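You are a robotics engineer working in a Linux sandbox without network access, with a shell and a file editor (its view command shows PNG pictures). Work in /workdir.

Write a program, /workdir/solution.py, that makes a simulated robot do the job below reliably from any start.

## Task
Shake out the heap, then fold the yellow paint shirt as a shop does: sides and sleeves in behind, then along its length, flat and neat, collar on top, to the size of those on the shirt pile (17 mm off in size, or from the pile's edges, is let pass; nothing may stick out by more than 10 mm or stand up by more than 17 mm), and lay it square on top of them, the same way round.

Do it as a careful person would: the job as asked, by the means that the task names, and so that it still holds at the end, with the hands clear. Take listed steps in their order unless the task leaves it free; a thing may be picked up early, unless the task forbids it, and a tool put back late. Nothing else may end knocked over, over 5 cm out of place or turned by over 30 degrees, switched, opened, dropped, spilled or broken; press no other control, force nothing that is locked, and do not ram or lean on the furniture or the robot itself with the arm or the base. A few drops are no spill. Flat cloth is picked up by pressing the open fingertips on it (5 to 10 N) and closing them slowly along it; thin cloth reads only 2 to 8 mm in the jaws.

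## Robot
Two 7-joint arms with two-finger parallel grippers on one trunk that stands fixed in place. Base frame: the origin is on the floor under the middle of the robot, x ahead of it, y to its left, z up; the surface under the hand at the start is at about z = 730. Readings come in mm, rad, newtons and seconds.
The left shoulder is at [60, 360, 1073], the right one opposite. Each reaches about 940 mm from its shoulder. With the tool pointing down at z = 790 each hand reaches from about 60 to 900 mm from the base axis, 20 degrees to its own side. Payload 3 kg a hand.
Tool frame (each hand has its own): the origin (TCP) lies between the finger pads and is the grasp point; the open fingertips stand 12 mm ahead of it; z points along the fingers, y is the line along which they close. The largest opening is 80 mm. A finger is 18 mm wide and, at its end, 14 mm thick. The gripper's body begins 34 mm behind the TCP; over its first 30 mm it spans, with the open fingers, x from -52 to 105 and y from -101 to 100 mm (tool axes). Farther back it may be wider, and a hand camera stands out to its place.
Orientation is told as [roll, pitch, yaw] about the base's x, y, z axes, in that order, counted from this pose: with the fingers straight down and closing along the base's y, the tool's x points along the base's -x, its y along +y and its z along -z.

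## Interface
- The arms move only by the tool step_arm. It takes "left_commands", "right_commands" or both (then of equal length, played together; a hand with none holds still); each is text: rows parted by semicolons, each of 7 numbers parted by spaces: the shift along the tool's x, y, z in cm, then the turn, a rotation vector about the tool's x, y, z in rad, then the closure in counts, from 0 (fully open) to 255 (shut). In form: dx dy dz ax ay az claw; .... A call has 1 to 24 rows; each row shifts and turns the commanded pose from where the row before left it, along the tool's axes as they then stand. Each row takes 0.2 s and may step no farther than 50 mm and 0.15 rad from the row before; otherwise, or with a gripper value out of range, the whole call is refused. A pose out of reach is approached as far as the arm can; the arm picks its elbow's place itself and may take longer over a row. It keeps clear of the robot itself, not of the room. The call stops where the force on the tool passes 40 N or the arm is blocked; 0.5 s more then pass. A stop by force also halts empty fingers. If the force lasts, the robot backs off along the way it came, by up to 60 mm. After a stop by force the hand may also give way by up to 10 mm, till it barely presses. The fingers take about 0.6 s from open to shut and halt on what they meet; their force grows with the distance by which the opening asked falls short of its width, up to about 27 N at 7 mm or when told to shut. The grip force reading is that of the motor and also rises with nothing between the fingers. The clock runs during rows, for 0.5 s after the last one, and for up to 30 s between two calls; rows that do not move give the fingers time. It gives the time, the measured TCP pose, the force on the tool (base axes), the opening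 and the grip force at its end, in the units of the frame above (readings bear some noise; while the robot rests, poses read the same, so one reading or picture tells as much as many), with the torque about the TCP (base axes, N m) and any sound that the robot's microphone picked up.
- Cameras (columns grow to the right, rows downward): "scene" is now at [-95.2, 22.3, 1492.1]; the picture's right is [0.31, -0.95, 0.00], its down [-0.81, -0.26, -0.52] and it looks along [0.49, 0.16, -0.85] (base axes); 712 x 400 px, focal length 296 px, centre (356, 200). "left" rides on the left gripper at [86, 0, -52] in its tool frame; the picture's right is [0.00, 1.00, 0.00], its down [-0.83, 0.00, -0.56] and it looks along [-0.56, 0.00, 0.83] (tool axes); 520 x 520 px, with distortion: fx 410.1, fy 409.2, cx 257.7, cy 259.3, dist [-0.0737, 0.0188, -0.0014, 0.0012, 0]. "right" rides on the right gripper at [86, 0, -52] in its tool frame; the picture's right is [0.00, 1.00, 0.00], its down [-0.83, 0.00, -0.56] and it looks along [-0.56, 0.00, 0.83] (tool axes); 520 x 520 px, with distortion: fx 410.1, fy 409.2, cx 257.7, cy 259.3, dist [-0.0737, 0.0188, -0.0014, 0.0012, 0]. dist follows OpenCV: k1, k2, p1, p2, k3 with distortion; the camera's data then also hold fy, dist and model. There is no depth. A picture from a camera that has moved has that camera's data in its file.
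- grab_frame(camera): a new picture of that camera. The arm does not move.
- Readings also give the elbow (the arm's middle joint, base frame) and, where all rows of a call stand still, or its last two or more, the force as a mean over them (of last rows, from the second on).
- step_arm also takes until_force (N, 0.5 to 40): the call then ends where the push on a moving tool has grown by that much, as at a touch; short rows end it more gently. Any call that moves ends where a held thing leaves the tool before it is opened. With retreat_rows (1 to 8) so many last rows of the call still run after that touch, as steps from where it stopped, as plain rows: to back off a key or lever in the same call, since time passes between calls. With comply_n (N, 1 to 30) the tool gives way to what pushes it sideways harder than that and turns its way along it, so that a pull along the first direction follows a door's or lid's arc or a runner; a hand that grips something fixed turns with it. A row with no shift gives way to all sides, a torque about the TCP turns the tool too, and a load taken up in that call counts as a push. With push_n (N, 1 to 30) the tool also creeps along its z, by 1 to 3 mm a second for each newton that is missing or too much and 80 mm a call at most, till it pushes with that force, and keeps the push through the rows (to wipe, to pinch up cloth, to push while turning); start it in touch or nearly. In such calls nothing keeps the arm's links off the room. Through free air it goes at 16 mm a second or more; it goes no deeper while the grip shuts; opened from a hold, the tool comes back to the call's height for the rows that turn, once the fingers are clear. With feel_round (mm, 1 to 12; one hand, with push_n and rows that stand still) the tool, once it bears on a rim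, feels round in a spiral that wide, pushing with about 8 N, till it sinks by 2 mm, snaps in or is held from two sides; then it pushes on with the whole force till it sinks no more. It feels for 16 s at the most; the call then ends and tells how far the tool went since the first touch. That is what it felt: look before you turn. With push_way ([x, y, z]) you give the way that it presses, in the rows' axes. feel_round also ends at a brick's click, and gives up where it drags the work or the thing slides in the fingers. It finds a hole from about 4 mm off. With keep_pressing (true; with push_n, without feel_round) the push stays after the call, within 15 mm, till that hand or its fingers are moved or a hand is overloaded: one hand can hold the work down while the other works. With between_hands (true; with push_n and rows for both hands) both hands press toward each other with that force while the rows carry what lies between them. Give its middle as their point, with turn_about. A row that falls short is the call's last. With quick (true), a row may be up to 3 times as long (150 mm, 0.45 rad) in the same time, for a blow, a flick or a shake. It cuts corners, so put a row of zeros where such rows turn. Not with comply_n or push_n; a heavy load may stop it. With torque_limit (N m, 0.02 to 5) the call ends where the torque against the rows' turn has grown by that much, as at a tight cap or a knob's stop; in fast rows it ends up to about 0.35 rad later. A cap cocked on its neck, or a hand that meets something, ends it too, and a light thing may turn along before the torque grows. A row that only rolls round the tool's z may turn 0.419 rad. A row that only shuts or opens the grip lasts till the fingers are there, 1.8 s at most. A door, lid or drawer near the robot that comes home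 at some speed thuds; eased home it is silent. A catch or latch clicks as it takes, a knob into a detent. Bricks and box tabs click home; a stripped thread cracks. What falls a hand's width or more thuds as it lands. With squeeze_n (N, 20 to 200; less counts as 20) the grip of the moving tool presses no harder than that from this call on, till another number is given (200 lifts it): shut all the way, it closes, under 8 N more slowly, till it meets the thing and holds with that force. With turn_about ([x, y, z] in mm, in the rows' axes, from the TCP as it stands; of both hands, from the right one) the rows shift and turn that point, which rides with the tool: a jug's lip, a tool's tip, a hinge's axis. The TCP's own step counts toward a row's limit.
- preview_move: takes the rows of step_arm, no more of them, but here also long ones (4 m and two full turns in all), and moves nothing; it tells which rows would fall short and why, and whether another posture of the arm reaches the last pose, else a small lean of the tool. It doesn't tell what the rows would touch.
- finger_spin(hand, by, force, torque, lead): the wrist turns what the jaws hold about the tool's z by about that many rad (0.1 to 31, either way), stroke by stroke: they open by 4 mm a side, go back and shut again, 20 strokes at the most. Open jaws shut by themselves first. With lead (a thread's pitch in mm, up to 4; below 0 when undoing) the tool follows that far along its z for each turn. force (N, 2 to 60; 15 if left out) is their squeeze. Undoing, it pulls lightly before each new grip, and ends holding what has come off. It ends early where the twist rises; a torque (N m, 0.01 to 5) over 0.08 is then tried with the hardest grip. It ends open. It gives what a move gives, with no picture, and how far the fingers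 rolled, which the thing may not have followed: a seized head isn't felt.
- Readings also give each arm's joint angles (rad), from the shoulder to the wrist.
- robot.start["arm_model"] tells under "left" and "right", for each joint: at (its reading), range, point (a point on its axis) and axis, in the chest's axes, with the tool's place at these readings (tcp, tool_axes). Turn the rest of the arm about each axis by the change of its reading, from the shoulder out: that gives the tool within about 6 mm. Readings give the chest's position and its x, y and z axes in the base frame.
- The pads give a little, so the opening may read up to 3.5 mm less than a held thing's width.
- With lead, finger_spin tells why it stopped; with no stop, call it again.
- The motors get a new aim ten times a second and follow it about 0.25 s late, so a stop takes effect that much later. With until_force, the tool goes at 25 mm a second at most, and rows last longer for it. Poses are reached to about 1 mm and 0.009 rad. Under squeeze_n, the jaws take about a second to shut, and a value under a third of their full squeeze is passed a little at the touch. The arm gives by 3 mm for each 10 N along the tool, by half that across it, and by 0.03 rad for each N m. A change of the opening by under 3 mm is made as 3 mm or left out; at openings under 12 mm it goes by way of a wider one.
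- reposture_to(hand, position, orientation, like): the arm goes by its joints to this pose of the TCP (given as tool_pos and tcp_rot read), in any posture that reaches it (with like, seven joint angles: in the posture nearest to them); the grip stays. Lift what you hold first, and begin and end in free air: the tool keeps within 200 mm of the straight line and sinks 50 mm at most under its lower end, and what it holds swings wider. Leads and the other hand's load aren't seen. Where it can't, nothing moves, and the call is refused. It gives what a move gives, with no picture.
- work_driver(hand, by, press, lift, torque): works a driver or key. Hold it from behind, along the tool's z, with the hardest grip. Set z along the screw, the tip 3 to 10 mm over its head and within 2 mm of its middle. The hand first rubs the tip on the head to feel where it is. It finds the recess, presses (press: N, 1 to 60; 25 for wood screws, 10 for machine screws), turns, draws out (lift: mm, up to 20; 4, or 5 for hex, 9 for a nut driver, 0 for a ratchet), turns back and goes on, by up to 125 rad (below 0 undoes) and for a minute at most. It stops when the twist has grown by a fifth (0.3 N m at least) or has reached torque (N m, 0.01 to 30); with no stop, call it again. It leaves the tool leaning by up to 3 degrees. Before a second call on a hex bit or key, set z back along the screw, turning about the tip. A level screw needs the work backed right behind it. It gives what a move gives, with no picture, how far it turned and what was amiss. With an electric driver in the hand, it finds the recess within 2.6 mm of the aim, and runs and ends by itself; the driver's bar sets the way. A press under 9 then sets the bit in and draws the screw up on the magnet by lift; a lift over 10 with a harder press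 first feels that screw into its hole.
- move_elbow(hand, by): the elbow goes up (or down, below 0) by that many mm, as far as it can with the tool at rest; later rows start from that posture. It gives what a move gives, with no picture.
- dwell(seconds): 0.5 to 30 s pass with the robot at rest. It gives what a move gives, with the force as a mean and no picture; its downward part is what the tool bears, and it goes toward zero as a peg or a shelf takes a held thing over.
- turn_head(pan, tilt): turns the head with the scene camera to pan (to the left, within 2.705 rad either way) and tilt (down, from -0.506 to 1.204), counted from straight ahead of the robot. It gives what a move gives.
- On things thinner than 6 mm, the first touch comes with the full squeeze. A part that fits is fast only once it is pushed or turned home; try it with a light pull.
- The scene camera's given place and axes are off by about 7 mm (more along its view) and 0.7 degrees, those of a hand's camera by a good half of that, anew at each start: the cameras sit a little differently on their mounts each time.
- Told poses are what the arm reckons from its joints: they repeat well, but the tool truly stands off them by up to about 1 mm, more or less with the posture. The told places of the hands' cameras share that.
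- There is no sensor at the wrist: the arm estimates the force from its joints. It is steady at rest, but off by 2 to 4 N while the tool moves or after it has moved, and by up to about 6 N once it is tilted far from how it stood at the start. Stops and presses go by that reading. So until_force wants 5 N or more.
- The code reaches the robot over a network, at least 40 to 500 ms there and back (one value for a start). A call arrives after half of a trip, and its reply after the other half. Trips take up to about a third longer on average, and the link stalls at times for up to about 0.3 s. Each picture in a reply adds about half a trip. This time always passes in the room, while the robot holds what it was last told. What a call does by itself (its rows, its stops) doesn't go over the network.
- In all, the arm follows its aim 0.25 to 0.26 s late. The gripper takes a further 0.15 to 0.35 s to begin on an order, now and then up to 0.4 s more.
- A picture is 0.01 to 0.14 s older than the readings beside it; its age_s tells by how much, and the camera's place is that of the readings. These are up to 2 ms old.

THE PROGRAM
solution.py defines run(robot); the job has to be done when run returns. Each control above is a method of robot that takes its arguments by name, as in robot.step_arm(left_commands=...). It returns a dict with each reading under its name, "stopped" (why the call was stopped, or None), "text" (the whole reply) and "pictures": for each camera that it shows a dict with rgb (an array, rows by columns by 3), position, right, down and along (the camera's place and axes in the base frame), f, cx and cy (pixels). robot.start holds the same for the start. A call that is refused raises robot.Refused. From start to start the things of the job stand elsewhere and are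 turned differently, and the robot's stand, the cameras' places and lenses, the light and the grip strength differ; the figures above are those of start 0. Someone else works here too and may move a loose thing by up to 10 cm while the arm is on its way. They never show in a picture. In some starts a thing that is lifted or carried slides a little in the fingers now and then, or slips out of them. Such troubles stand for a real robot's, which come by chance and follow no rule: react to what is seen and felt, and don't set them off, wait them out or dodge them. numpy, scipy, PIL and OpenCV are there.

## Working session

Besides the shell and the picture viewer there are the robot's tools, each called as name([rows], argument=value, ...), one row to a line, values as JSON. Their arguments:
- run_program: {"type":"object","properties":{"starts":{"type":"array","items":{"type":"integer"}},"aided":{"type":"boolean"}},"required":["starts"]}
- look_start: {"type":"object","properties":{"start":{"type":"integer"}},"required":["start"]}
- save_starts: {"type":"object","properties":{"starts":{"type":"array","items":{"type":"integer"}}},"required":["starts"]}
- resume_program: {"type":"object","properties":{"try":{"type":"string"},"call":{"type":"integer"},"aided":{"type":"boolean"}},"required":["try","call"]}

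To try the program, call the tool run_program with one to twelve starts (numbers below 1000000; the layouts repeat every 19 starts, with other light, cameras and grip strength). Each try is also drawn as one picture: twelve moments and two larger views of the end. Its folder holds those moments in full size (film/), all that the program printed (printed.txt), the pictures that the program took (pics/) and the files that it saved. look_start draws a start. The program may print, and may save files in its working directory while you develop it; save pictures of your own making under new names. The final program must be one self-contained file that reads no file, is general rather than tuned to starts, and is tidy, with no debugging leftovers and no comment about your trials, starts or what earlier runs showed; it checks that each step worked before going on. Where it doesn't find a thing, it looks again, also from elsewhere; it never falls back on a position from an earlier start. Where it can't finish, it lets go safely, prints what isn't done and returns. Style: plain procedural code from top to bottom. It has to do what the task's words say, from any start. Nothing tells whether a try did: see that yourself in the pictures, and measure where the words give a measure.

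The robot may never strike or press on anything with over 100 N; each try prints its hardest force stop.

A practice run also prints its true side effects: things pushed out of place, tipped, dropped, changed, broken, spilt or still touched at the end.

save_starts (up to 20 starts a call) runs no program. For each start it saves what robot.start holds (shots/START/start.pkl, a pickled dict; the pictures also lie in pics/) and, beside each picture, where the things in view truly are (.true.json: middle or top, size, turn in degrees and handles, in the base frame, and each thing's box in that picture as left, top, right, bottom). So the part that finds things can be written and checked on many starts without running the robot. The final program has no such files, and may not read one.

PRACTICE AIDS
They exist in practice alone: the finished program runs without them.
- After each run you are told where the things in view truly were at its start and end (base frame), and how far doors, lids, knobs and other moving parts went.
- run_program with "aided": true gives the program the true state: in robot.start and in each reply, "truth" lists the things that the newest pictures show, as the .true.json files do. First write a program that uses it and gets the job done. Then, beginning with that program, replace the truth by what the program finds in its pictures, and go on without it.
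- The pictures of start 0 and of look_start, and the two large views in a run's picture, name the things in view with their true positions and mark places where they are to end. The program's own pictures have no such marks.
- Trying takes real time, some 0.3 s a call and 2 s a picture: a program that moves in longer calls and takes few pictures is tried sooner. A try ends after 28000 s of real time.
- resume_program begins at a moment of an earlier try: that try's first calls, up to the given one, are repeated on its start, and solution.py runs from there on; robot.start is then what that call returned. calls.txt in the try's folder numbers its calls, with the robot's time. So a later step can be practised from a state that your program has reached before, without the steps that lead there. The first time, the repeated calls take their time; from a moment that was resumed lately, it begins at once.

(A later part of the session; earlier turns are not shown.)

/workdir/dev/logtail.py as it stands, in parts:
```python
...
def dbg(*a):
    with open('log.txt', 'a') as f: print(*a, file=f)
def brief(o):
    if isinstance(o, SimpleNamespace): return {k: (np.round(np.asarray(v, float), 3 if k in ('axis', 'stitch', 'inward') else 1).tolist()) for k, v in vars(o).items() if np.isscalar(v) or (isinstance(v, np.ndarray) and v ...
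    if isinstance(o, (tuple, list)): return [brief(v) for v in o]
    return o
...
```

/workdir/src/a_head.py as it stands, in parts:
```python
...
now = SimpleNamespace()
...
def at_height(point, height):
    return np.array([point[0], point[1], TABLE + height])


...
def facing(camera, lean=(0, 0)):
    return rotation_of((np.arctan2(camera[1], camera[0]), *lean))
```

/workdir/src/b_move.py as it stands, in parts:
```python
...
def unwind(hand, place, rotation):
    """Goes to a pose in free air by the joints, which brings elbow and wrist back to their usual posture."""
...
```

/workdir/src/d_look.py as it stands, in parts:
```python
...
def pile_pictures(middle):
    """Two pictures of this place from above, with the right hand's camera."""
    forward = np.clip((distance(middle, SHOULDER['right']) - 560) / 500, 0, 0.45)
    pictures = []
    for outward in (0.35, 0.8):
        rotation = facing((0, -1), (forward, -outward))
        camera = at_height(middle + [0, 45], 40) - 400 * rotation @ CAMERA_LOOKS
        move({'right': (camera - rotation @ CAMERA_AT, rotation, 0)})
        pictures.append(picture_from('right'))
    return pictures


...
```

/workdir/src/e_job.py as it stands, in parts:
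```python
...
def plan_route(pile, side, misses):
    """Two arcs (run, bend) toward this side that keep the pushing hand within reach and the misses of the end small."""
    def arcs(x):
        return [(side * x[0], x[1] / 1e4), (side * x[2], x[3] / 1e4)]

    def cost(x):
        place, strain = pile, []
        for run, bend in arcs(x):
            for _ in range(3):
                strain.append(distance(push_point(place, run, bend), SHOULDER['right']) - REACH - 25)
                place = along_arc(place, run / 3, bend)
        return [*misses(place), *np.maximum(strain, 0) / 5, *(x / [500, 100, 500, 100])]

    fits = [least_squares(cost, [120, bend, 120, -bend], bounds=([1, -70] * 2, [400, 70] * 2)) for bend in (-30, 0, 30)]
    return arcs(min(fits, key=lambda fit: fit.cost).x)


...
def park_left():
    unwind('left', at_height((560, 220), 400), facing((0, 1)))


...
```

```bash
cd /workdir; cat dev/mk.sh dev/guard.py dev/logtail.py dev/snaps.py dev/v8.py dev/res8.py dev/mkres.py; cat /tmp/t4.py; cat dev/fake.py; ls runs
```

```text
#!/bin/bash
# usage: mk.sh files...  : development build
cd /workdir; cat src/[a-e]_*.py "$@" dev/guard.py > solution.py; python -m py_compile solution.py

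_run = run
def run(robot):
    try: _run(robot)
    except Exception as e:
        dbg('CRASH', traceback.format_exc()); print('CRASH', repr(e)[:150])


# ================================================================ development only
import time, pickle, traceback
T0 = time.time(); COUNT = [0, 0]
np.set_printoptions(precision=1, suppress=True, linewidth=220)
IDS = {608839: 0, 407568: 1, 534032: 2, 601611: 3, 640289: 4, 409057: 5, 490482: 6, 527770: 7, 612360: 8, 589675: 9, 581996: 10, 478564: 11, 581303: 12, 508332: 13, 583512: 14, 549209: 15, 620863: 16, 516627: 17, 650941: 18}
def layout(robot):
    key = robot.start['left_tool_pos'][0]+robot.start['right_tool_pos'][0]*1000
    return IDS[min(IDS, key=lambda k: abs(k-key))]
def dbg(*a):
    with open('log.txt', 'a') as f: print(*a, file=f)
def brief(o):
    if isinstance(o, SimpleNamespace): return {k: (np.round(np.asarray(v, float), 3 if k in ('axis', 'stitch', 'inward') else 1).tolist()) for k, v in vars(o).items() if np.isscalar(v) or (isinstance(v, np.ndarray) and v.size < 5)}
    if isinstance(o, (tuple, list)): return [brief(v) for v in o]
    return o
_call = call
def call(control, **a):
    r = _call(control, **a); COUNT[0] += 1; R = now.reading
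    who = [f.name for f in traceback.extract_stack()[-9:-1] if f.name not in ('move', 'play', 'wrapped', 'run', 'call', '<module>', '<listcomp>')]
    dbg(f"[{COUNT[0]}] t={R['time_s']} real={time.time()-T0:.0f} {control} {a.get('camera', '')} {'>'.join(who[-3:])}")
    if control != 'grab_frame':
        for h in HANDS:
            if control != 'step_arm' or h+'_commands' in a:
                dbg('    ', h[0], R[h+'_tool_pos'], 'aim', now.aim[h][0], 'F', R[h+'_force'], 'w', R[h+'_width'], 'q', np.round(R[h+'_joint angles'], 1), 'ey', R[h+'_elbow'][1])
    for l in r['text'].split('\n'):
        if not l.startswith(('taken', 'stops so', 'left_', 'right_', 'chest', 'head', 'time_s', 'left joints', 'right joints')) and 'so far: 0 N' not in l: dbg('     !', l[:300])
    for th in r.get('truth', []):
        if 'yellow' in th['name']: dbg('     T', *[f'{k}={np.array(v).astype(int).tolist() if k != "lies_open" else v}' for k, v in th.items() if k in ('top_z', 'own_corners', 'lies_open', 'neck')])
    return r
def keep(name, pics, *rest):
    COUNT[1] += 1
    pickle.dump((pics, now.reading.get('truth'), *rest), open(f'{COUNT[1]:02d}_{name}.pkl', 'wb')); dbg('KEEP', COUNT[1], name)
def traced(name):
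    f = globals()[name]
    def wrapped(*a, **k):
        r = f(*a, **k)
        if name == 'map_cloth': keep('look', a[0], a[1], a[2])
        if name == 'pile_pictures': keep('pile', r, a[0]); dbg('TRUTH', now.reading.get('truth')); return r
        dbg('RES', name, brief(r[:2]) if name == 'straight_edges' else brief(r)); return r
    globals()[name] = wrapped
for _n in ('map_cloth', 'pile_pictures', 'straight_edges', 'fit_body', 'box_round', 'read_pile', 'spot_pile', 'reach_across'): traced(_n)
def snap(tag, hands):
    for h in hands:
        p = picture_from(h); cv2.imwrite(f's{COUNT[0]:03d}_{tag}_{h}.jpg', p['rgb'][..., ::-1])
_pinch, _let_go = pinch, let_go
def pinch(cloth, grips, *a, **k):
    _pinch(cloth, grips, *a, **k); snap('pinch', grips)
def let_go(hands, *a, **k):
    snap('held', hands); _let_go(hands, *a, **k); snap('free', hands)
SIDE_MISS, FLAT, ROUNDS = 999, (8, 24), 5
VAR = {2: dict(SIDE_SWEEP=0, HEM_SWEEP=0, END_SWEEP=0), 4: dict(ARCH=0.6), 5: dict(SIDE_OPENING=50, SIDE_BITE=36, HEM_OPENING=54, HEM_BITE=40),
       6: dict(STATIONS=(24, 350)), 7: dict(STATIONS=(45, 300)), 9: dict(CLEAR=-1), 10: dict(CLEAR=9), 11: dict(SIDE_SWEEP=20, HEM_SWEEP=20, END_SWEEP=20),
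       12: dict(END_BITE=46, END_OPENING=70)}
_job = run
def run(robot):
    k = layout(robot); dbg('LAYOUT', k, VAR.get(k)); globals().update(VAR.get(k, {}))
    _job(robot)
SAVED = {'008_start25': {'cams': {'left': [[89.76, -4.98, -54.23], [-0.00062, 1.0, -0.00344], [-0.82714, -0.00238, -0.56195], [-0.56196, 0.00256, 0.82713]], 'right': [[90.14, -1.17, -54.08], [-0.00063, 1.00001, 7e-05], [-0.82324, -0.00047, -0.56774], [-0.56764, -0.00042, 0.82325]]}, 'front': 250.0, 'lane': -60.0, 'pile': {'middle': [729.6893310546875, -508.1351013183594], 'axis': [0.9863939237544378, 0.16439898777159279], 'length': 220.62344360351562, 'width': 180.0168914794922, 'height': 35.0}}, '008_start30': {'cams': {'left': [[87.98, -1.12, -55.71], [-0.00148, 1.0, 3e-05], [-0.82778, -0.00117, -0.56104], [-0.56103, -0.00084, 0.82779]], 'right': [[88.96, -2.63, -50.96], [0.00759, 0.99993, -0.00963], [-0.82859, 0.00087, -0.5598], [-0.55975, 0.0123, 0.82854]]}, 'front': 199.0, 'lane': 10.0, 'pile': {'middle': [632.10205078125, -425.85589599609375], 'axis': [0.9444967940796583, 0.32852063249246266], 'length': 221.1354522705078, 'width': 181.79510498046875, 'height': 35.0}}, '008_start31': {'cams': {'left': [[88.61, -2.62, -53.51], [0.00074, 1.0, -0.00356], [-0.83174, -0.00141, -0.55507], [-0.55507, 0.00341, 0.83173]], 'right': [[82.46, -2.64, -51.94], [0.00391, 1.0, 0.00294], [-0.82825, 0.0049, -0.56028], [-0.56028, -0.00026, 0.82827]]}, 'front': 202.0, 'lane': -60.0, 'pile': {'middle': [464.9053955078125, -575.432373046875], 'axis': [0.9557790044704236, -0.2940858626549838], 'length': 219.90272521972656, 'width': 180.1276092529297, 'height': 35.0}}}

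def picture_from(camera, reply=None):
    picture = (reply or call('grab_frame', camera=camera))['pictures'][camera]
    if camera not in HANDS: return picture
    t, R = pose(camera); c = np.array(now.cams[camera]) @ R.T
    return {**picture, 'tool': (t, R), 'opening': now.reading[camera + '_width'], 'position': t + c[0], 'right': c[1], 'down': c[2], 'along': c[3]}
def resumed(robot, name):
    s = SAVED[name]; now.robot, now.reading, now.cams, now.lane, now.front = robot, robot.start, s['cams'], s['lane'], s['front']
    now.aim = {hand: pose(hand) for hand in HANDS}
    now.opening = {h: (0 if robot.start[h + '_width'] < 9 else robot.start[h + '_width']) for h in HANDS}
    dbg('RESUMED', name, robot.start['time_s'], time.ctime())
    return SimpleNamespace(**{k: np.array(v) if isinstance(v, list) else v for k, v in s['pile'].items()})
def state(tag):
    for th in now.reading.get('truth', []):
        if 'yellow' in th['name']: dbg('STATE', tag, *[f'{k}={np.array(v).astype(int).tolist() if k != "lies_open" else v}' for k, v in th.items() if k in ('top_z', 'centre', 'own_corners', 'lies_open', 'neck')])
def graze(tag, hand, target, way, far=230, height=95):
    """a low view of target, looking along way"""
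    way = np.array(way, float); R = facing(-way, 0.55 * way)
    cam = at_height(np.array(target) - far * way, height + 45)
    move({hand: (at_height(now.aim[hand][0], max(150, now.aim[hand][0][2] - TABLE)),)}, {hand: (cam - R @ CAMERA_AT + [0, 0, 60], R, 80)}, {hand: (cam - R @ CAMERA_AT,)})
    snap(tag, [hand]); move(shifted([hand], np.array([0, 0, 100])))

"""prints dev code that restores the calibration and pile of earlier tries; keyed by the joint readings at resume"""
import sys,pickle,glob,numpy as np
ns={}
exec(''.join(open(f).read() for f in sorted(glob.glob('/workdir/src/[a-e]_*.py'))),ns)
out={}
for d in sys.argv[1:]:
    pics,truth,mid,z=pickle.load(open(f'/workdir/runs/{d}/01_look.pkl','rb')); cams={}
    for h,p in zip(('left','right'),pics):
        t,R=p['tool']; cams[h]=[np.round(R.T@(p['position']-t),2).tolist()]+[np.round(R.T@p[k],5).tolist() for k in ('right','down','along')]
    ns['survey'](ns['map_cloth'](pics,mid,z))
    pp=pickle.load(open(sorted(glob.glob(f'/workdir/runs/{d}/*_pile.pkl'))[0],'rb')); pile=ns['read_pile'](pp[0],pp[2])
    tray=[t for t in pp[1] if 'purple' in t['name']][0]
    out[d]=dict(cams=cams,front=float(ns['now'].front),lane=ns['now'].lane,pile={k:np.asarray(v).tolist() for k,v in vars(pile).items()})
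print('SAVED =',out)
print('''
def picture_from(camera, reply=None):
    picture = (reply or call('grab_frame', camera=camera))['pictures'][camera]
    if camera not in HANDS: return picture
    t, R = pose(camera); c = np.array(now.cams[camera]) @ R.T
    return {**picture, 'tool': (t, R), 'opening': now.reading[camera + '_width'], 'position': t + c[0], 'right': c[1], 'down': c[2], 'along': c[3]}
def resumed(robot, name):
    s = SAVED[name]; now.robot, now.reading, now.cams, now.lane, now.front = robot, robot.start, s['cams'], s['lane'], s['front']
    now.aim = {hand: pose(hand) for hand in HANDS}
    now.opening = {h: (0 if robot.start[h + '_width'] < 9 else robot.start[h + '_width']) for h in HANDS}
    dbg('RESUMED', name, robot.start['time_s'], time.ctime())
    return SimpleNamespace(**{k: np.array(v) if isinstance(v, list) else v for k, v in s['pile'].items()})
def state(tag):
    for th in now.reading.get('truth', []):
        if 'yellow' in th['name']: dbg('STATE', tag, *[f'{k}={np.array(v).astype(int).tolist() if k != "lies_open" else v}' for k, v in th.items() if k in ('top_z', 'centre', 'own_corners', 'lies_open', 'neck')])
def graze(tag, hand, target, way, far=230, height=95):
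    """a low view of target, looking along way"""
    way = np.array(way, float); R = facing(-way, 0.55 * way)
    cam = at_height(np.array(target) - far * way, height + 45)
    move({hand: (at_height(now.aim[hand][0], max(150, now.aim[hand][0][2] - TABLE)),)}, {hand: (cam - R @ CAMERA_AT + [0, 0, 60], R, 80)}, {hand: (cam - R @ CAMERA_AT,)})
    snap(tag, [hand]); move(shifted([hand], np.array([0, 0, 100])))
''')
import sys
for f in ('src/a_head.py','src/b_move.py','src/c_see.py','src/d_look.py','src/e_job.py','dev/fake.py','dev/synth.py'): exec(open(f).read())
np.set_printoptions(precision=1,suppress=True,linewidth=250)
FR={15:360,3:310,8:310,13:310,16:310,1:260,6:260,18:260}
picture_from=lambda *a:None

def one(k,lane,verbose):
    global dbg
    r=begin(k,-40); r.verbose=verbose; marks=[]
    def dbg(*a):
        if a[0]=='==': marks.append((a[1],len(r.trace)))
        if verbose: print(*a)
    dbg('==','cal')
    for height, span, heading, lean in ((320, 420, 2.97, 0.0), (190, 400, 1.57, 0.1), (270, 330, 0.57, 0.2)):
        cameras = {hand: np.array([np.cos(heading), side * np.sin(heading)]) for hand, side in SIDE.items()}
        move({hand: (at_height((620, side * span / 2 - 50), height), facing(cameras[hand], lean * cameras[hand])) for hand, side in SIDE.items()})
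    hands_up(); now.lane=lane; dbg('==','pile'); pile_pictures(np.array(PILES[k][:2],float)); hands_up()
    route=dry_job(k,FR.get(k,210)-10)
    marks.append(('',len(r.trace))); out=''
    for (n,a),(_,b) in zip(marks,marks[1:]):
        T=r.trace[a:b] or [('',0,0,9,999)]; e=max(t[1] for t in T); ey=max([t[2] for t in T if t[0]=='left']+[0]); m=min(t[3] for t in T)
        g=min(t[4] for t in T); o=(f'G{g:.0f} ' if g<130 else '')+(f'ERR{e:.0f} ' if e>3 else '')+(f'EY{ey:.0f} ' if ey>400 else '')+(f'M{m:.2f}' if m<0.12 else '')
        if o: out+=f' {n}:'+o
    print(k,lane,f't{r.t:.0f}',out,route,flush=True)
if len(sys.argv)>1: one(int(sys.argv[1]),float(sys.argv[2]),True)
else:
    for k in range(int(__import__('os').environ['PAR']),19,2): one(k,{1:-30,11:-30}.get(k,-50),False)
import pickle
def chain(model, q):
    R, t = np.eye(3), np.array([0, 0, 1073.0]); P, A = [], []
    for p, a, d in zip(model['point'], model['axis'], np.asarray(q)-model['at']):
        P.append(R@p+t); A.append(R@a); T = turn(np.asarray(a)*d)
        t = t+R@(p-T@p); R = R@T
    P, A = np.array(P), np.array(A); tcp = R@model['tcp']+t
    return tcp, R@np.array(model['tool_axes']).T, np.vstack([np.cross(A, tcp-P).T/1000, A.T]), P
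def ik(model,q,p,R,n=8):
    q=np.array(q,float); lim=np.array(model['range'])
    for _ in range(n):
        t,Q,J,P=chain(model,q); e=np.concatenate([(p-t)/1000,Rotation.from_matrix(R@Q.T).as_rotvec()])
        if np.linalg.norm(e)<2e-4: break
        dq=J.T@np.linalg.solve(J@J.T+1e-4*np.eye(6),e); dq*=min(1,0.15/abs(dq).max()); q=np.clip(q+dq,lim[:,0],lim[:,1])
    t,Q,J,P=chain(model,q)
    return q,np.linalg.norm(p-t),Rotation.from_matrix(R@Q.T).magnitude(),P
def segs(model,q):
    t,Q,J,P=chain(model,q)
    u=np.linspace(0,1,25)[:,None]
    return P[3]+(P[5]-P[3])*u, t-Q[:,2]*(60+200*u), P[1]+(P[3]-P[1])*u
def gap(M,ql,qr):
    a,b=segs(M['left'],ql),segs(M['right'],qr)
    return min(np.linalg.norm(x[:,None]-y,axis=2).min() for x in a for y in b)
class Fake:
    class Refused(Exception): pass
    def __init__(s,k):
        s.start=pickle.load(open(f'/workdir/shots/{k}/start.pkl','rb'))
        s.M={h:{k:np.array(v) for k,v in m.items()} for h,m in s.start['arm_model'].items()}
        s.q={h:np.array(s.start[h+'_joint angles']) for h in HANDS}; s.cmd={h:chain(s.M[h],s.q[h])[:2] for h in HANDS}; s.w={h:80 for h in HANDS}; s.t=0; s.trace=[]; s.verbose=True
    def reply(s,text=''):
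        r={'stopped':None,'text':text,'time_s':s.t}
        for h in HANDS:
            t,Q,J,P=chain(s.M[h],s.q[h]); r[h+'_tool_pos']=t; r[h+'_tcp_rot']=Rotation.from_matrix(Q@FINGERS_DOWN).as_euler('xyz'); r[h+'_force']=[0,0,8 if t[2]<760 else 0]; r[h+'_width']=max(s.w[h],4); r[h+'_joint angles']=s.q[h]; r[h+'_elbow']=P[3]
        return r
    def step_arm(s,**k):
        info=''; n=0; short=False; Qs={h:[] for h in HANDS}
        for h in HANDS:
            if h+'_commands' not in k: continue
            rows=[np.array(r.split(),float) for r in k[h+'_commands'].split(';')]; n=len(rows); assert n<=24
            worst=0; ey=[]; marg=9; dqm=0
            for r in rows:
                m=3 if k.get('quick') else 1
                assert np.linalg.norm(r[:3])<=5*m and np.linalg.norm(r[3:6])<=0.15*m and 0<=r[6]<=255,r
                p,R=s.cmd[h]; q0=s.q[h]
                for f in (1/3,2/3,1): s.q[h],e,a,P=ik(s.M[h],s.q[h],p+R@r[:3]*10*f,R@turn(r[3:6]*f))
                s.cmd[h]=p+R@r[:3]*10,R@turn(r[3:6]); s.w[h]=80*(1-r[6]/255); worst=max(worst,e+a*200); ey.append(P[3]); Qs[h].append(s.q[h]); dqm=max(dqm,abs(s.q[h]-q0).max())
                lim=s.M[h]['range']; marg=min(marg,np.minimum(s.q[h]-lim[:,0],lim[:,1]-s.q[h]).min())
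            if e>12: s.cmd[h]=chain(s.M[h],s.q[h])[:2]; short=True
            ey=np.array(ey); s.trace.append((h,worst,ey[:,1].max(),marg,999))
            info+=f" | {h[0]} {np.round(s.cmd[h][0]).astype(int)} err{worst:.0f} ey{ey[:,1].min():.0f}..{ey[:,1].max():.0f} ex{ey[:,0].min():.0f} m{marg:.2f} dq{dqm:.2f} q{np.round(s.q[h],1)}"
        s.t+=0.2*n+0.7
        g=min(gap(s.M,*[Qs[h][i] if Qs[h] else s.q[h] for h in HANDS]) for i in range(n)); info=f'gap{g:.0f}'+info; s.trace[-1]=(*s.trace[-1][:4],g)
        if s.verbose: print(f'{s.t:5.1f}',info)
        return s.reply('out of reach' if short else '')
    def reposture_to(s,hand,position,orientation,like):
        R=Rotation.from_euler('xyz',orientation).as_matrix()@FINGERS_DOWN
        s.q[hand]=ik(s.M[hand],like,np.array(position),R,100)[0]; s.cmd[hand]=np.array(position),R
        if s.verbose: print('   reposture',hand,np.round(s.q[hand],2))
        return s.reply()
    def __getattr__(s,n): return lambda **k: s.reply()
def begin(k,lane=-50):
    r=Fake(k); now.robot=r; now.reading=r.reply(); now.aim={h:pose(h) for h in HANDS}; now.opening={h:80 for h in HANDS}; now.lane=lane; return r
002_start4
003_start1
003_start3
003_start4
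003_start7
004_start1
004_start3
004_start4
004_start7
005_start0
005_start1
005_start10
005_start15
005_start16
005_start2
005_start3
005_start4
005_start5
005_start6
005_start8
005_start9
006_start0
006_start1
006_start11
006_start12
006_start15
006_start16
006_start17
006_start3
006_start5
006_start7
006_start8
006_start9
007_start0
007_start1
007_start11
007_start12
007_start15
007_start16
007_start17
007_start3
007_start5
007_start7
007_start8
007_start9
008_start19
008_start20
008_start21
008_start23
008_start24
008_start25
008_start26
008_start28
008_start29
008_start30
008_start31
008_start34
009_start0
009_start10
009_start14
009_start18
009_start4
009_start6
010_start30
011_start18
012_start30
013_start30
014_start30
015_start0
015_start1
015_start11
015_start12
015_start15
015_start16
015_start17
015_start2
015_start3
015_start6
015_start8
015_start9
```

```bash
cd /workdir; for d in 010_start30 011_start18 012_start30 013_start30 014_start30; do echo $d; ls runs/$d | tr '\n' ' ' | cut -c1-700; echo; head -c 600 runs/$d/printed.txt; done; cat dev/synth.py | head -60
```

```text
010_start30
01_look.pkl 02_look.pkl calls.txt film film.png log.txt pics printed.txt s002_g0_right.jpg s006_pat_left.jpg s007_pat_right.jpg s009_patted_left.jpg s010_patted_right.jpg s018_g1_right.jpg solution.py 

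011_start18
calls.txt film film.png log.txt printed.txt solution.py 

012_start30
01_look.pkl 02_look.pkl 03_look.pkl 04_look.pkl 05_look.pkl 06_look.pkl 07_look.pkl calls.txt film film.png log.txt pics printed.txt s010_pinch_left.jpg s011_pinch_right.jpg s017_held_left.jpg s018_held_right.jpg s021_free_left.jpg s022_free_right.jpg s037_pinch_right.jpg s038_pinch_left.jpg s040_held_right.jpg s041_held_left.jpg s044_free_right.jpg s045_free_left.jpg s055_pinch_left.jpg s056_pinch_right.jpg s058_held_left.jpg s059_held_right.jpg s062_free_left.jpg s063_free_right.jpg s075_pinch_left.jpg s076_pinch_right.jpg s078_held_left.jpg s079_held_right.jpg s082_free_left.jpg s083_free_right.jpg s097_pinch_left.jpg s098_pinch_right.jpg s100_hang_scene.jpg s103_held_left.jpg s104_held_r

013_start30
01_look.pkl 02_look.pkl 03_look.pkl calls.txt film film.png log.txt pics printed.txt s010_pinch_left.jpg s011_pinch_right.jpg s013_hang_scene.jpg s016_held_left.jpg s017_held_right.jpg s020_free_left.jpg s021_free_right.jpg s033_pinch_left.jpg s034_pinch_right.jpg s036_hang2_scene.jpg s038_held_left.jpg s039_held_right.jpg s042_free_left.jpg s043_free_right.jpg solution.py 

014_start30
01_look.pkl 02_look.pkl 03_look.pkl 04_look.pkl calls.txt film film.png log.txt pics printed.txt solution.py 

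PILES={0:(666,-536,8),1:(656,-439,31),2:(579,-509,-33),3:(726,-529,34),4:(647,-500,13),5:(544,-453,-10),6:(731,-506,9),7:(691,-539,-15),8:(820,-499,11),9:(592,-507,33),10:(583,-479,0),11:(634,-423,19),12:(465,-575,-18),13:(663,-508,20),14:(638,-514,0),15:(812,-539,-23),16:(740,-593,8),17:(507,-568,25),18:(620,-492,0)}
def syn(poly,sh):
    o=evenly(to_table(sh,*np.array(poly,float).T)); corner=np.array([180.,-460]); patch=np.zeros((840,760),np.uint8); cv2.fillPoly(patch,[(o-corner).astype(np.int32)],1)
    return SimpleNamespace(outline=o,corner=corner,patch=patch,middle=o.mean(0),blots=0)
def dry_job(k,front,tilt=0.0):
    global look, check_unmoved, check_hold, read_shirt, measure_pile, read_pile
    check_unmoved=lambda *a:None; check_hold=lambda *a:None
    now.front=front; end=max(690,front+425)
    a=np.radians(PILES[k][2]); pile=SimpleNamespace(middle=np.array(PILES[k][:2],float),axis=np.array([np.cos(a),np.sin(a)]),length=221,width=181,height=35)
    sh=SimpleNamespace(hem=np.array([end+22.,now.lane]),axis=-np.array([np.cos(tilt),np.sin(tilt)]))
    L=[(0,160),(255,160),(270,205),(325,235),(360,205),(430,55)]; R=[(u,-v) for u,v in L[::-1]]
    def step(n,f,*a):
        dbg('==',n)
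        try: return f(*a)
        except Setback as e: dbg('SETBACK',n,e); print('SETBACK',n,e); set_opening(HANDS,30); move(shifted(HANDS,[0,0,60])); hands_up()
    heap=syn([(0,0),(90,-140),(170,-130),(140,40),(40,110),(-5,100)],SimpleNamespace(hem=np.array([front+100.,now.lane+70]),axis=np.array([1.,0])))
    step('r1',lambda:(pinch(heap,tip_spots(heap),50),shake_and_lay(),hands_up()))
    near=SimpleNamespace(hem=np.array([end-400.,now.lane]),axis=np.array([1.,0])); c=syn(L+R,near)
    hem=lambda s:SimpleNamespace(ends=to_table(s,np.zeros(2),np.array([160,-160])),inward=s.axis)
    step('r2',lambda:(pinch(c,hem_spots(c,hem(near)),38),shake_and_lay(),hands_up()))
    c=syn(L+R,sh)
    step('turn',lambda:(turn_round(c,3.1),hands_up()))
    step('r3',lambda:(pinch(c,hem_spots(c,hem(sh)),38),shake_and_lay(),hands_up()))
    def read_shirt(): hands_up(); return c,None,sh
    step('slv',draw_out_sleeves,sh)
    sh=SimpleNamespace(hem=np.array([max(HEM_X,front+450),now.lane]),axis=sh.axis); c=syn(L+R,sh)
    step('s1',lambda:(fold_side(c,sh,'left',np.array([86,92])),hands_up()))
    step('s2',lambda:(fold_side(c,sh,'right',np.array([86,92])),hands_up()))
    c=syn([(0,86),(410,92),(430,55),(430,-55),(410,-92),(0,-86)],sh); p=syn([(215,92),(430,92),(430,-92),(215,-92)],sh)
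    def look(h=0): hands_up(); return p
    step('len',fold_length,c,box_round(c.outline,sh.axis),215)
    packet=box_round(p.outline,sh.axis)
    def read_pile(pics,mid): return now.pile
    berth=step('fetch',fetch_pile,pile,packet) or now.pile; route=[(np.round(r.middle).astype(int).tolist(),round(np.degrees(np.arctan2(r.axis[1],r.axis[0])))) for r in (pile,berth)]+[np.round(berth_misses(berth,packet),1).tolist(),[(round(a),round(b*1e4)) for a,b in plan_route(pile,1,lambda p:berth_misses(p,packet))]]
    step('pick',lambda:(hands_up(),pick_up(p,packet,35)))
    step('lay',lay_on,berth,227)
    step('insp',lambda:(park_left(),pile_pictures(berth.middle)))
    step('ret',return_pile,pile); route.append(np.round(now.pile.middle-pile.middle).tolist())
    step('insp2',pile_pictures,pile.middle)
    return route
```

```bash
cd /workdir; python - <<'E'
import re
p='src/d_look.py'; s=open(p).read()
s=s.replace("""    for outward in (0.35, 0.8):
        rotation = facing((0, -1), (forward, -outward))
""","""    for outward in np.interp(middle[1], (-420, -220), (0.35, 0.1)) + np.array([0, 0.45]):
        rotation = facing((0, -1), (forward, -outward))
""")
open(p,'w').write(s)
p='src/e_job.py'; s=open(p).read()
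s=s.replace("""    fits = [least_squares(cost, [120, bend, 120, -bend], bounds=([1, -70] * 2, [400, 70] * 2)) for bend in (-30, 0, 30)]
""","""    fits = [least_squares(cost, [run, bend, run, -bend], bounds=([1, -70] * 2, [400, 70] * 2))
            for run in (100, 200) for bend in (-45, -15, 15, 45)]
""")
s=s.replace("unwind('left', at_height((560, 220), 400), facing((0, 1)))","unwind('left', at_height((500, 260), 400), facing((0, 1)))")
open(p,'w').write(s)
E
(PAR=0 python /tmp/t4.py > /tmp/p0.txt 2>&1 &  PAR=1 python /tmp/t4.py > /tmp/p1.txt 2>&1; wait); cat /tmp/p0.txt /tmp/p1.txt | cut -c1-260
```

```text
0 -50 t223  s2:EY409  len:G130  [([666, -536], 8), ([608, -256], 1), [0.0, 0.0, 0.0, 0.0, 0.1], [(137, 14), (149, -21)], [-0.0, -0.0]]
2 -50 t224  s2:EY409  len:G130  [([579, -509], -33), ([672, -162], 0), [0.0, 0.0, 0.0, 0.0, 0.0], [(187, 18), (178, 13)], [0.0, 0.0]]
4 -50 t221  s2:EY409  len:G130  [([647, -500], 13), ([607, -256], 1), [0.0, 0.0, 0.0, 0.0, 0.1], [(114, -1), (134, -15)], [-0.0, 0.0]]
6 -50 t225  s2:EY409  len:G130  [([731, -506], 9), ([673, -163], 1), [0.0, 0.0, 0.0, 0.0, 0.0], [(170, 6), (179, -13)], [-0.0, 0.0]]
8 -50 t227  r1:ERR4  r2:ERR4  r3:ERR4  s2:EY409  len:G130  [([820, -499], 11), ([735, -122], 15), [0.1, 0.0, 0.1, 0.0, 1.3], [(14, -11), (373, 2)], [-0.0, 0.0]]
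10 -50 t221  s2:EY409  len:G130  [([583, -479], 0), ([605, -255], 0), [0.0, 0.0, 0.0, 0.0, -0.0], [(113, -17), (112, 17)], [0.0, -0.0]]
12 -50 t225  s2:EY409  len:G130  [([465, -575], -18), ([605, -255], 0), [0.0, 0.0, 0.0, 0.0, -0.0], [(166, -22), (189, 36)], [0.0, -0.0]]
14 -50 t222  s2:EY409  len:G130  [([638, -514], 0), ([608, -256], 1), [0.0, 0.0, 0.0, 0.0, 0.1], [(131, 17), (129, -16)], [-0.0, 0.0]]
16 -50 t227  r1:ERR4  r2:ERR4  r3:ERR4  s2:EY409  len:G130  [([740, -593], 8), ([673, -163], 0), [0.0, 0.0, 0.0, 0.0, 0.0], [(216, 4), (220, -10)], [-0.0, 0.0]]
18 -50 t222  s2:EY409  len:G130  [([620, -492], 0), ([608, -256], 1), [0.0, 0.0, 0.0, 0.0, 0.1], [(119, 8), (118, -8)], [-0.0, 0.0]]
1 -30 t221  s2:EY414  len:G130  [([656, -439], 31), ([607, -235], 0), [0.0, 0.0, 0.0, 0.0, 0.0], [(152, -30), (61, -12)], [-0.0, -0.0]]
3 -50 t223  r1:ERR4  r2:ERR4  r3:ERR4  s2:EY409  len:G130  [([726, -529], 34), ([608, -256], 1), [0.0, 0.0, 0.0, 0.0, 0.1], [(124, -2), (179, -31)], [-0.0, -0.0]]
5 -50 t221  s2:EY409  len:G130  [([544, -453], -10), ([605, -254], 0), [0.0, 0.1, 0.0, 0.0, -0.0], [(98, -34), (112, 46)], [0.0, -0.0]]
7 -50 t226  s2:EY409  len:G130  [([691, -539], -15), ([677, -157], 1), [0.0, 0.0, 0.0, 0.0, 0.1], [(202, 23), (184, -11)], [-0.0, 0.0]]
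9 -50 t227  s2:EY409  len:G130  ret:ERR14  [([592, -507], 33), ([672, -132], 0), [0.0, 0.0, 0.0, 0.1, -0.0], [(227, -58), (180, 41)], [0.0, -0.0]]
11 -30 t219  s2:EY415  len:G130  [([634, -423], 19), ([607, -251], 0), [0.0, 0.0, 0.0, 0.0, 0.0], [(108, -22), (67, -13)], [-0.0, -0.0]]
13 -50 t222  r1:ERR4  r2:ERR4  r3:ERR4  s2:EY409  len:G130  [([663, -508], 20), ([607, -256], 1), [0.0, 0.0, 0.0, 0.0, 0.0], [(117, -7), (143, -18)], [-0.0, 0.0]]
SETBACK ret a move was out of reach
15 -50 t230  slv:G122  s1:G128  s2:EY403  len:G130  ret:ERR90 M0.05 [([812, -539], -23), ([735, -122], 15), [0.2, 0.0, 0.2, 0.3, 1.3], [(370, 28), (75, -51)], [-77.0, 417.0]]
17 -50 t228  s2:EY409  len:G130  [([507, -568], 25), ([605, -255], 0), [0.0, 0.0, 0.0, 0.0, -0.0], [(186, -68), (161, 52)], [0.0, -0.0]]
```

```bash
cd /workdir; cat > dev/snaps.py <<'E'
_pinch, _let_go = pinch, let_go
def pinch(cloth, grips, *a, **k):
    _pinch(cloth, grips, *a, **k)
def truth_of(tag):
    for th in now.reading.get('truth', []):
        if 'shirt' in th['name']: dbg('STATE', tag, {k: v for k, v in th.items() if k not in ('box',)})
for _n in ('spread_out', 'draw_out_sleeves', 'fold_side', 'fold_sides', 'fold_length', 'fetch_pile', 'pick_up', 'lay_on', 'inspect', 'return_pile', 'plan_route', 'push_pile'):
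    def _w(name=_n, f=globals()[_n]):
        def wrapped(*a, **k):
            dbg('==', name, COUNT[0]); r = f(*a, **k)
            dbg('RES', name, r if name in ('inspect', 'plan_route') else brief(r[1:] if isinstance(r, tuple) else r)); truth_of(name); return r
        return wrapped
    globals()[_n] = _w()
E
cat > dev/v16.py <<'E'
SIDE_MISS, LENGTH_MISS, ROUNDS = 45, 45, 6
E
dev/mk.sh dev/logtail.py dev/snaps.py dev/v16.py && tail -5 runs/012_start30/printed.txt | cut -c1-300; grep -m2 TRUTH runs/015_start0/log.txt | cut -c1-1500
```

```text
TRUTH [{'name': 'yellow paint shirt', 'centre': [385.0, 59.0, 762.0], 'corners': [[486.0, 7.0, 734.0], [337.0, 176.0, 738.0], [287.0, 103.0, 732.0], [456.0, -41.0, 734.0]], 'top_z': 841.0, 'own_corners': [[464.0, 63.0, 731.0], [392.0, 54.0, 731.0], [336.0, 157.0, 731.0], [440.0, -18.0, 731.0]], 'lies_open': 0.2, 'neck': [301.0, 81.0, 735.0]}, {'name': 'folded purple paint shirt', 'centre': [666.0, -536.0, 761.0], 'size': [189.0, 229.0, 21.0], 'yaw': -82.0, 'tilt': 0, 'foot_top_z': [751.0, 772.0]}, {'name': 'folded teal paint shirt', 'centre': [668.0, -540.0, 740.0], 'size': [189.0, 229.0, 21.0], 'yaw': -85.0, 'tilt': 0, 'foot_top_z': [728.0, 752.0]}]
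TRUTH [{'name': 'yellow paint shirt', 'centre': [616.0, 370.0, 773.0], 'corners': [[709.0, 364.0, 764.0], [574.0, 459.0, 740.0], [518.0, 375.0, 751.0], [671.0, 290.0, 761.0]], 'top_z': 850.0, 'own_corners': [[584.0, 451.0, 736.0], [626.0, 299.0, 735.0], [659.0, 331.0, 802.0], [655.0, 359.0, 735.0]], 'lies_open': 0.16, 'neck': [668.0, 334.0, 746.0]}, {'name': 'folded purple paint shirt', 'centre': [666.0, -536.0, 761.0], 'size': [189.0, 229.0, 21.0], 'yaw': -82.0, 'tilt': 0, 'foot_top_z': [751.0, 772.0]}, {'name': 'folded teal paint shirt', 'centre': [668.0, -540.0, 740.0], 'size': [189.0, 229.0, 21.0], 'yaw': -85.0, 'tilt': 0, 'foot_top_z': [728.0, 752.0]}, {'name': 'laundry tray', 'centre': [623.0, 414.0, 755.0], 'size': [310.0, 240.0, 50.0], 'yaw': -12.0, 'tilt': 0, 'foot_top_z': [730.0, 780.0]}]
```

run_program(starts=[38,39,40,41,42,44,46,47,49,50,53,55], aided=true)

```text
start 38: the program ran to its end; ended at 163 s after 86 calls; force stops 0; side effects: shirt is still touched; picture: runs/016_start38/film.png
truly, at the start (base frame, mm): yellow paint shirt middle [385.0, 59.0, 762.0], its own corners (two of the hem, then the upper outer ends) [[464.0, 63.0, 731.0], [392.0, 54.0, 731.0], [336.0, 157.0, 731.0], [440.0, -18.0, 731.0]], the middle of its top edge [301.0, 81.0, 735.0], 20% lying open; laundry tray middle [623.0, 414.0, 755.0], turned -12.0 degrees
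truly, at the end (base frame, mm): yellow paint shirt middle [536.0, -55.0, 742.0], its own corners (two of the hem, then the upper outer ends) [[755.0, 39.0, 792.0], [761.0, -198.0, 735.0], [433.0, -264.0, 734.0], [453.0, 50.0, 778.0]], the middle of its top edge [339.0, -35.0, 732.0], 78% lying open; laundry tray middle [623.0, 414.0, 755.0], turned -12.0 degrees
CRASH Setback('a move was out of reach')

start 39: the program ran to its end; ended at 129 s after 76 calls; force stops 0; side effects: shirt is still touched; picture: runs/016_start39/film.png
truly, at the start (base frame, mm): yellow paint shirt middle [441.0, 77.0, 762.0], its own corners (two of the hem, then the upper outer ends) [[362.0, 73.0, 731.0], [434.0, 82.0, 731.0], [490.0, -21.0, 731.0], [386.0, 154.0, 731.0]], the middle of its top edge [525.0, 55.0, 735.0], 20% lying open; laundry tray middle [647.0, 418.0, 755.0], turned -15.0 degrees; folded purple paint shirt middle [656.0, -439.0, 761.0], turned -59.0 degrees
truly, at the end (base frame, mm): yellow paint shirt middle [536.0, -31.0, 744.0], its own corners (two of the hem, then the upper outer ends) [[748.0, 62.0, 791.0], [754.0, -156.0, 747.0], [433.0, -257.0, 733.0], [448.0, 57.0, 835.0]], the middle of its top edge [338.0, -18.0, 732.0], 81% lying open; laundry tray middle [647.0, 418.0, 755.0], turned -15.0 degrees
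CRASH Setback('a move was out of reach')

start 40: the program ran to its end; ended at 143 s after 76 calls; force stops 0; side effects: shirt is still touched; picture: runs/016_start40/film.png
truly, at the start (base frame, mm): yellow paint shirt middle [391.0, 27.0, 762.0], its own corners (two of the hem, then the upper outer ends) [[312.0, 23.0, 731.0], [384.0, 32.0, 731.0], [440.0, -71.0, 731.0], [336.0, 104.0, 731.0]], the middle of its top edge [475.0, 5.0, 735.0], 20% lying open; laundry tray middle [654.0, 416.0, 755.0], turned 1.0 degrees; folded purple paint shirt middle [579.0, -509.0, 761.0], turned -123.0 degrees
truly, at the end (base frame, mm): yellow paint shirt middle [535.0, -49.0, 742.0], its own corners (two of the hem, then the upper outer ends) [[749.0, 38.0, 781.0], [754.0, -185.0, 743.0], [435.0, -275.0, 745.0], [433.0, 65.0, 836.0]], the middle of its top edge [336.0, -38.0, 732.0], 84% lying open; laundry tray middle [654.0, 416.0, 755.0], turned 1.0 degrees
CRASH Setback('a move was out of reach')

start 41: the program ran to its end; ended at 62 s after 38 calls; force stops 0; side effects: none; picture: runs/016_start41/film.png
truly, at the start (base frame, mm): yellow paint shirt middle [485.0, 9.0, 762.0], its own corners (two of the hem, then the upper outer ends) [[564.0, 13.0, 731.0], [492.0, 4.0, 731.0], [436.0, 107.0, 731.0], [540.0, -68.0, 731.0]], the middle of its top edge [401.0, 31.0, 735.0], 20% lying open; laundry tray middle [727.0, 397.0, 755.0], turned 5.0 degrees
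truly, at the end (base frame, mm): yellow paint shirt middle [671.0, -82.0, 739.0], its own corners (two of the hem, then the upper outer ends) [[482.0, -217.0, 738.0], [526.0, 97.0, 732.0], [709.0, 133.0, 733.0], [731.0, -269.0, 752.0]], the middle of its top edge [640.0, -71.0, 736.0], 60% lying open; laundry tray middle [727.0, 397.0, 755.0], turned 5.0 degrees; folded purple paint shirt middle [726.0, -529.0, 761.0], turned -56.0 degrees; folded teal paint shirt middle [728.0, -540.0, 740.0], turned -59.0 degrees
CRASH Setback('a move was out of reach')

start 42: the program ran to its end; ended at 135 s after 75 calls; force stops 0; side effects: shirt is still touched; picture: runs/016_start42/film.png
truly, at the start (base frame, mm): yellow paint shirt middle [391.0, 27.0, 762.0], its own corners (two of the hem, then the upper outer ends) [[312.0, 23.0, 731.0], [384.0, 32.0, 731.0], [440.0, -71.0, 731.0], [336.0, 104.0, 731.0]], the middle of its top edge [475.0, 5.0, 735.0], 20% lying open; laundry tray middle [590.0, 397.0, 755.0], turned 10.0 degrees; folded purple paint shirt middle [647.0, -500.0, 761.0], turned -77.0 degrees
truly, at the end (base frame, mm): yellow paint shirt middle [533.0, -55.0, 742.0], its own corners (two of the hem, then the upper outer ends) [[744.0, 40.0, 789.0], [754.0, -184.0, 740.0], [425.0, -285.0, 734.0], [429.0, 24.0, 831.0]], the middle of its top edge [333.0, -42.0, 732.0], 81% lying open; laundry tray middle [590.0, 397.0, 755.0], turned 10.0 degrees
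CRASH Setback('a move was out of reach')

start 44: the program ran to its end; ended at 139 s after 76 calls; force stops 0; side effects: shirt is still touched; picture: runs/016_start44/film.png
truly, at the start (base frame, mm): yellow paint shirt middle [441.0, 27.0, 762.0], its own corners (two of the hem, then the upper outer ends) [[362.0, 23.0, 731.0], [434.0, 32.0, 731.0], [490.0, -71.0, 731.0], [386.0, 104.0, 731.0]], the middle of its top edge [525.0, 5.0, 735.0], 20% lying open; laundry tray middle [669.0, 366.0, 755.0], turned 13.0 degrees; folded purple paint shirt middle [731.0, -506.0, 761.0], turned -81.0 degrees
truly, at the end (base frame, mm): yellow paint shirt middle [533.0, -48.0, 741.0], its own corners (two of the hem, then the upper outer ends) [[756.0, 63.0, 782.0], [753.0, -186.0, 740.0], [440.0, -277.0, 731.0], [441.0, 75.0, 822.0]], the middle of its top edge [331.0, -44.0, 733.0], 85% lying open; laundry tray middle [669.0, 366.0, 755.0], turned 13.0 degrees
CRASH Setback('stopped in row 6 (left hand): the arm was blocked (arm near the other arm); the commanded pose is now the measured one')

start 46: the program ran to its end; ended at 60 s after 38 calls; force stops 0; side effects: none; picture: runs/016_start46/film.png
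truly, at the start (base frame, mm): yellow paint shirt middle [491.0, 77.0, 762.0], its own corners (two of the hem, then the upper outer ends) [[412.0, 73.0, 731.0], [484.0, 81.0, 731.0], [540.0, -21.0, 731.0], [436.0, 154.0, 731.0]], the middle of its top edge [575.0, 55.0, 735.0], 20% lying open; laundry tray middle [742.0, 440.0, 755.0], turned 0.0 degrees
truly, at the end (base frame, mm): yellow paint shirt middle [662.0, -18.0, 739.0], its own corners (two of the hem, then the upper outer ends) [[461.0, 116.0, 732.0], [499.0, -193.0, 735.0], [721.0, -231.0, 737.0], [723.0, 167.0, 742.0]], the middle of its top edge [650.0, -23.0, 732.0], 65% lying open; folded purple paint shirt middle [820.0, -499.0, 761.0], turned -79.0 degrees; folded teal paint shirt middle [822.0, -501.0, 740.0], turned -81.0 degrees; laundry tray middle [742.0, 440.0, 755.0], turned 0.0 degrees
CRASH Setback('a move was out of reach')

start 47: the program ran to its end; ended at 133 s after 76 calls; force stops 0; side effects: shirt is still touched; picture: runs/016_start47/film.png
truly, at the start (base frame, mm): yellow paint shirt middle [391.0, 27.0, 762.0], its own corners (two of the hem, then the upper outer ends) [[312.0, 23.0, 731.0], [384.0, 32.0, 731.0], [440.0, -71.0, 731.0], [336.0, 104.0, 731.0]], the middle of its top edge [475.0, 5.0, 735.0], 20% lying open; laundry tray middle [612.0, 386.0, 755.0], turned 3.0 degrees
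truly, at the end (base frame, mm): yellow paint shirt middle [534.0, -65.0, 741.0], its own corners (two of the hem, then the upper outer ends) [[748.0, 20.0, 778.0], [762.0, -176.0, 744.0], [443.0, -291.0, 734.0], [430.0, -32.0, 826.0]], the middle of its top edge [330.0, -59.0, 734.0], 78% lying open; laundry tray middle [612.0, 386.0, 755.0], turned 3.0 degrees
CRASH Setback('a move was out of reach')

start 49: the program ran to its end; ended at 136 s after 78 calls; force stops 0; side effects: shirt is still touched; picture: runs/016_start49/film.png
truly, at the start (base frame, mm): yellow paint shirt middle [391.0, 127.0, 762.0], its own corners (two of the hem, then the upper outer ends) [[312.0, 123.0, 731.0], [384.0, 132.0, 731.0], [440.0, 29.0, 731.0], [336.0, 204.0, 731.0]], the middle of its top edge [475.0, 105.0, 735.0], 20% lying open; laundry tray middle [662.0, 495.0, 755.0], turned -5.0 degrees
truly, at the end (base frame, mm): yellow paint shirt middle [537.0, -33.0, 742.0], its own corners (two of the hem, then the upper outer ends) [[744.0, 63.0, 791.0], [770.0, -148.0, 744.0], [446.0, -264.0, 734.0], [432.0, 38.0, 834.0]], the middle of its top edge [337.0, -33.0, 733.0], 80% lying open; laundry tray middle [662.0, 495.0, 755.0], turned -5.0 degrees
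CRASH Setback('a move was out of reach')

start 50: the program ran to its end; ended at 139 s after 76 calls; force stops 0; side effects: shirt is still touched; picture: runs/016_start50/film.png
truly, at the start (base frame, mm): yellow paint shirt middle [391.0, 27.0, 762.0], its own corners (two of the hem, then the upper outer ends) [[312.0, 23.0, 731.0], [384.0, 32.0, 731.0], [440.0, -71.0, 731.0], [336.0, 104.0, 731.0]], the middle of its top edge [475.0, 5.0, 735.0], 20% lying open; laundry tray middle [643.0, 382.0, 755.0], turned -17.0 degrees; folded purple paint shirt middle [465.0, -575.0, 761.0], turned -108.0 degrees
truly, at the end (base frame, mm): yellow paint shirt middle [535.0, -51.0, 742.0], its own corners (two of the hem, then the upper outer ends) [[747.0, 40.0, 790.0], [760.0, -193.0, 741.0], [445.0, -280.0, 745.0], [426.0, 61.0, 841.0]], the middle of its top edge [335.0, -46.0, 735.0], 83% lying open; laundry tray middle [643.0, 382.0, 755.0], turned -17.0 degrees
CRASH Setback('a move was out of reach')

start 53: the program ran to its end; ended at 140 s after 76 calls; force stops 0; side effects: shirt is still touched; picture: runs/016_start53/film.png
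truly, at the start (base frame, mm): yellow paint shirt middle [541.0, 27.0, 762.0], its own corners (two of the hem, then the upper outer ends) [[462.0, 22.0, 731.0], [534.0, 31.0, 731.0], [590.0, -71.0, 731.0], [486.0, 104.0, 731.0]], the middle of its top edge [625.0, 5.0, 735.0], 20% lying open; laundry tray middle [786.0, 411.0, 755.0], turned 0.0 degrees
truly, at the end (base frame, mm): yellow paint shirt middle [582.0, -38.0, 741.0], its own corners (two of the hem, then the upper outer ends) [[790.0, 73.0, 789.0], [810.0, -150.0, 739.0], [501.0, -278.0, 742.0], [470.0, 92.0, 832.0]], the middle of its top edge [383.0, -48.0, 732.0], 85% lying open; laundry tray middle [786.0, 411.0, 755.0], turned 0.0 degrees
CRASH Setback('a move was out of reach')

start 55: the program ran to its end; ended at 75 s after 46 calls; force stops 1, the hardest at 40 N; side effects: shirt is still touched; picture: runs/016_start55/film.png
truly, at the start (base frame, mm): yellow paint shirt middle [391.0, 27.0, 762.0], its own corners (two of the hem, then the upper outer ends) [[312.0, 23.0, 731.0], [384.0, 32.0, 731.0], [440.0, -71.0, 731.0], [336.0, 104.0, 731.0]], the middle of its top edge [475.0, 5.0, 735.0], 20% lying open; laundry tray middle [664.0, 403.0, 755.0], turned -6.0 degrees
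truly, at the end (base frame, mm): yellow paint shirt middle [598.0, -35.0, 741.0], its own corners (two of the hem, then the upper outer ends) [[423.0, 134.0, 733.0], [428.0, -183.0, 740.0], [687.0, -227.0, 732.0], [698.0, 112.0, 744.0]], the middle of its top edge [570.0, -45.0, 732.0], 59% lying open; laundry tray middle [664.0, 403.0, 755.0], turned -6.0 degrees; folded purple paint shirt middle [507.0, -568.0, 761.0], turned -65.0 degrees; folded teal paint shirt middle [509.0, -578.0, 740.0], turned -68.0 degrees
CRASH Setback('stopped in row 4 (right hand): the force on the tool passed its limit at 40 N (the readings are from after the stop); the commanded pose is n
```

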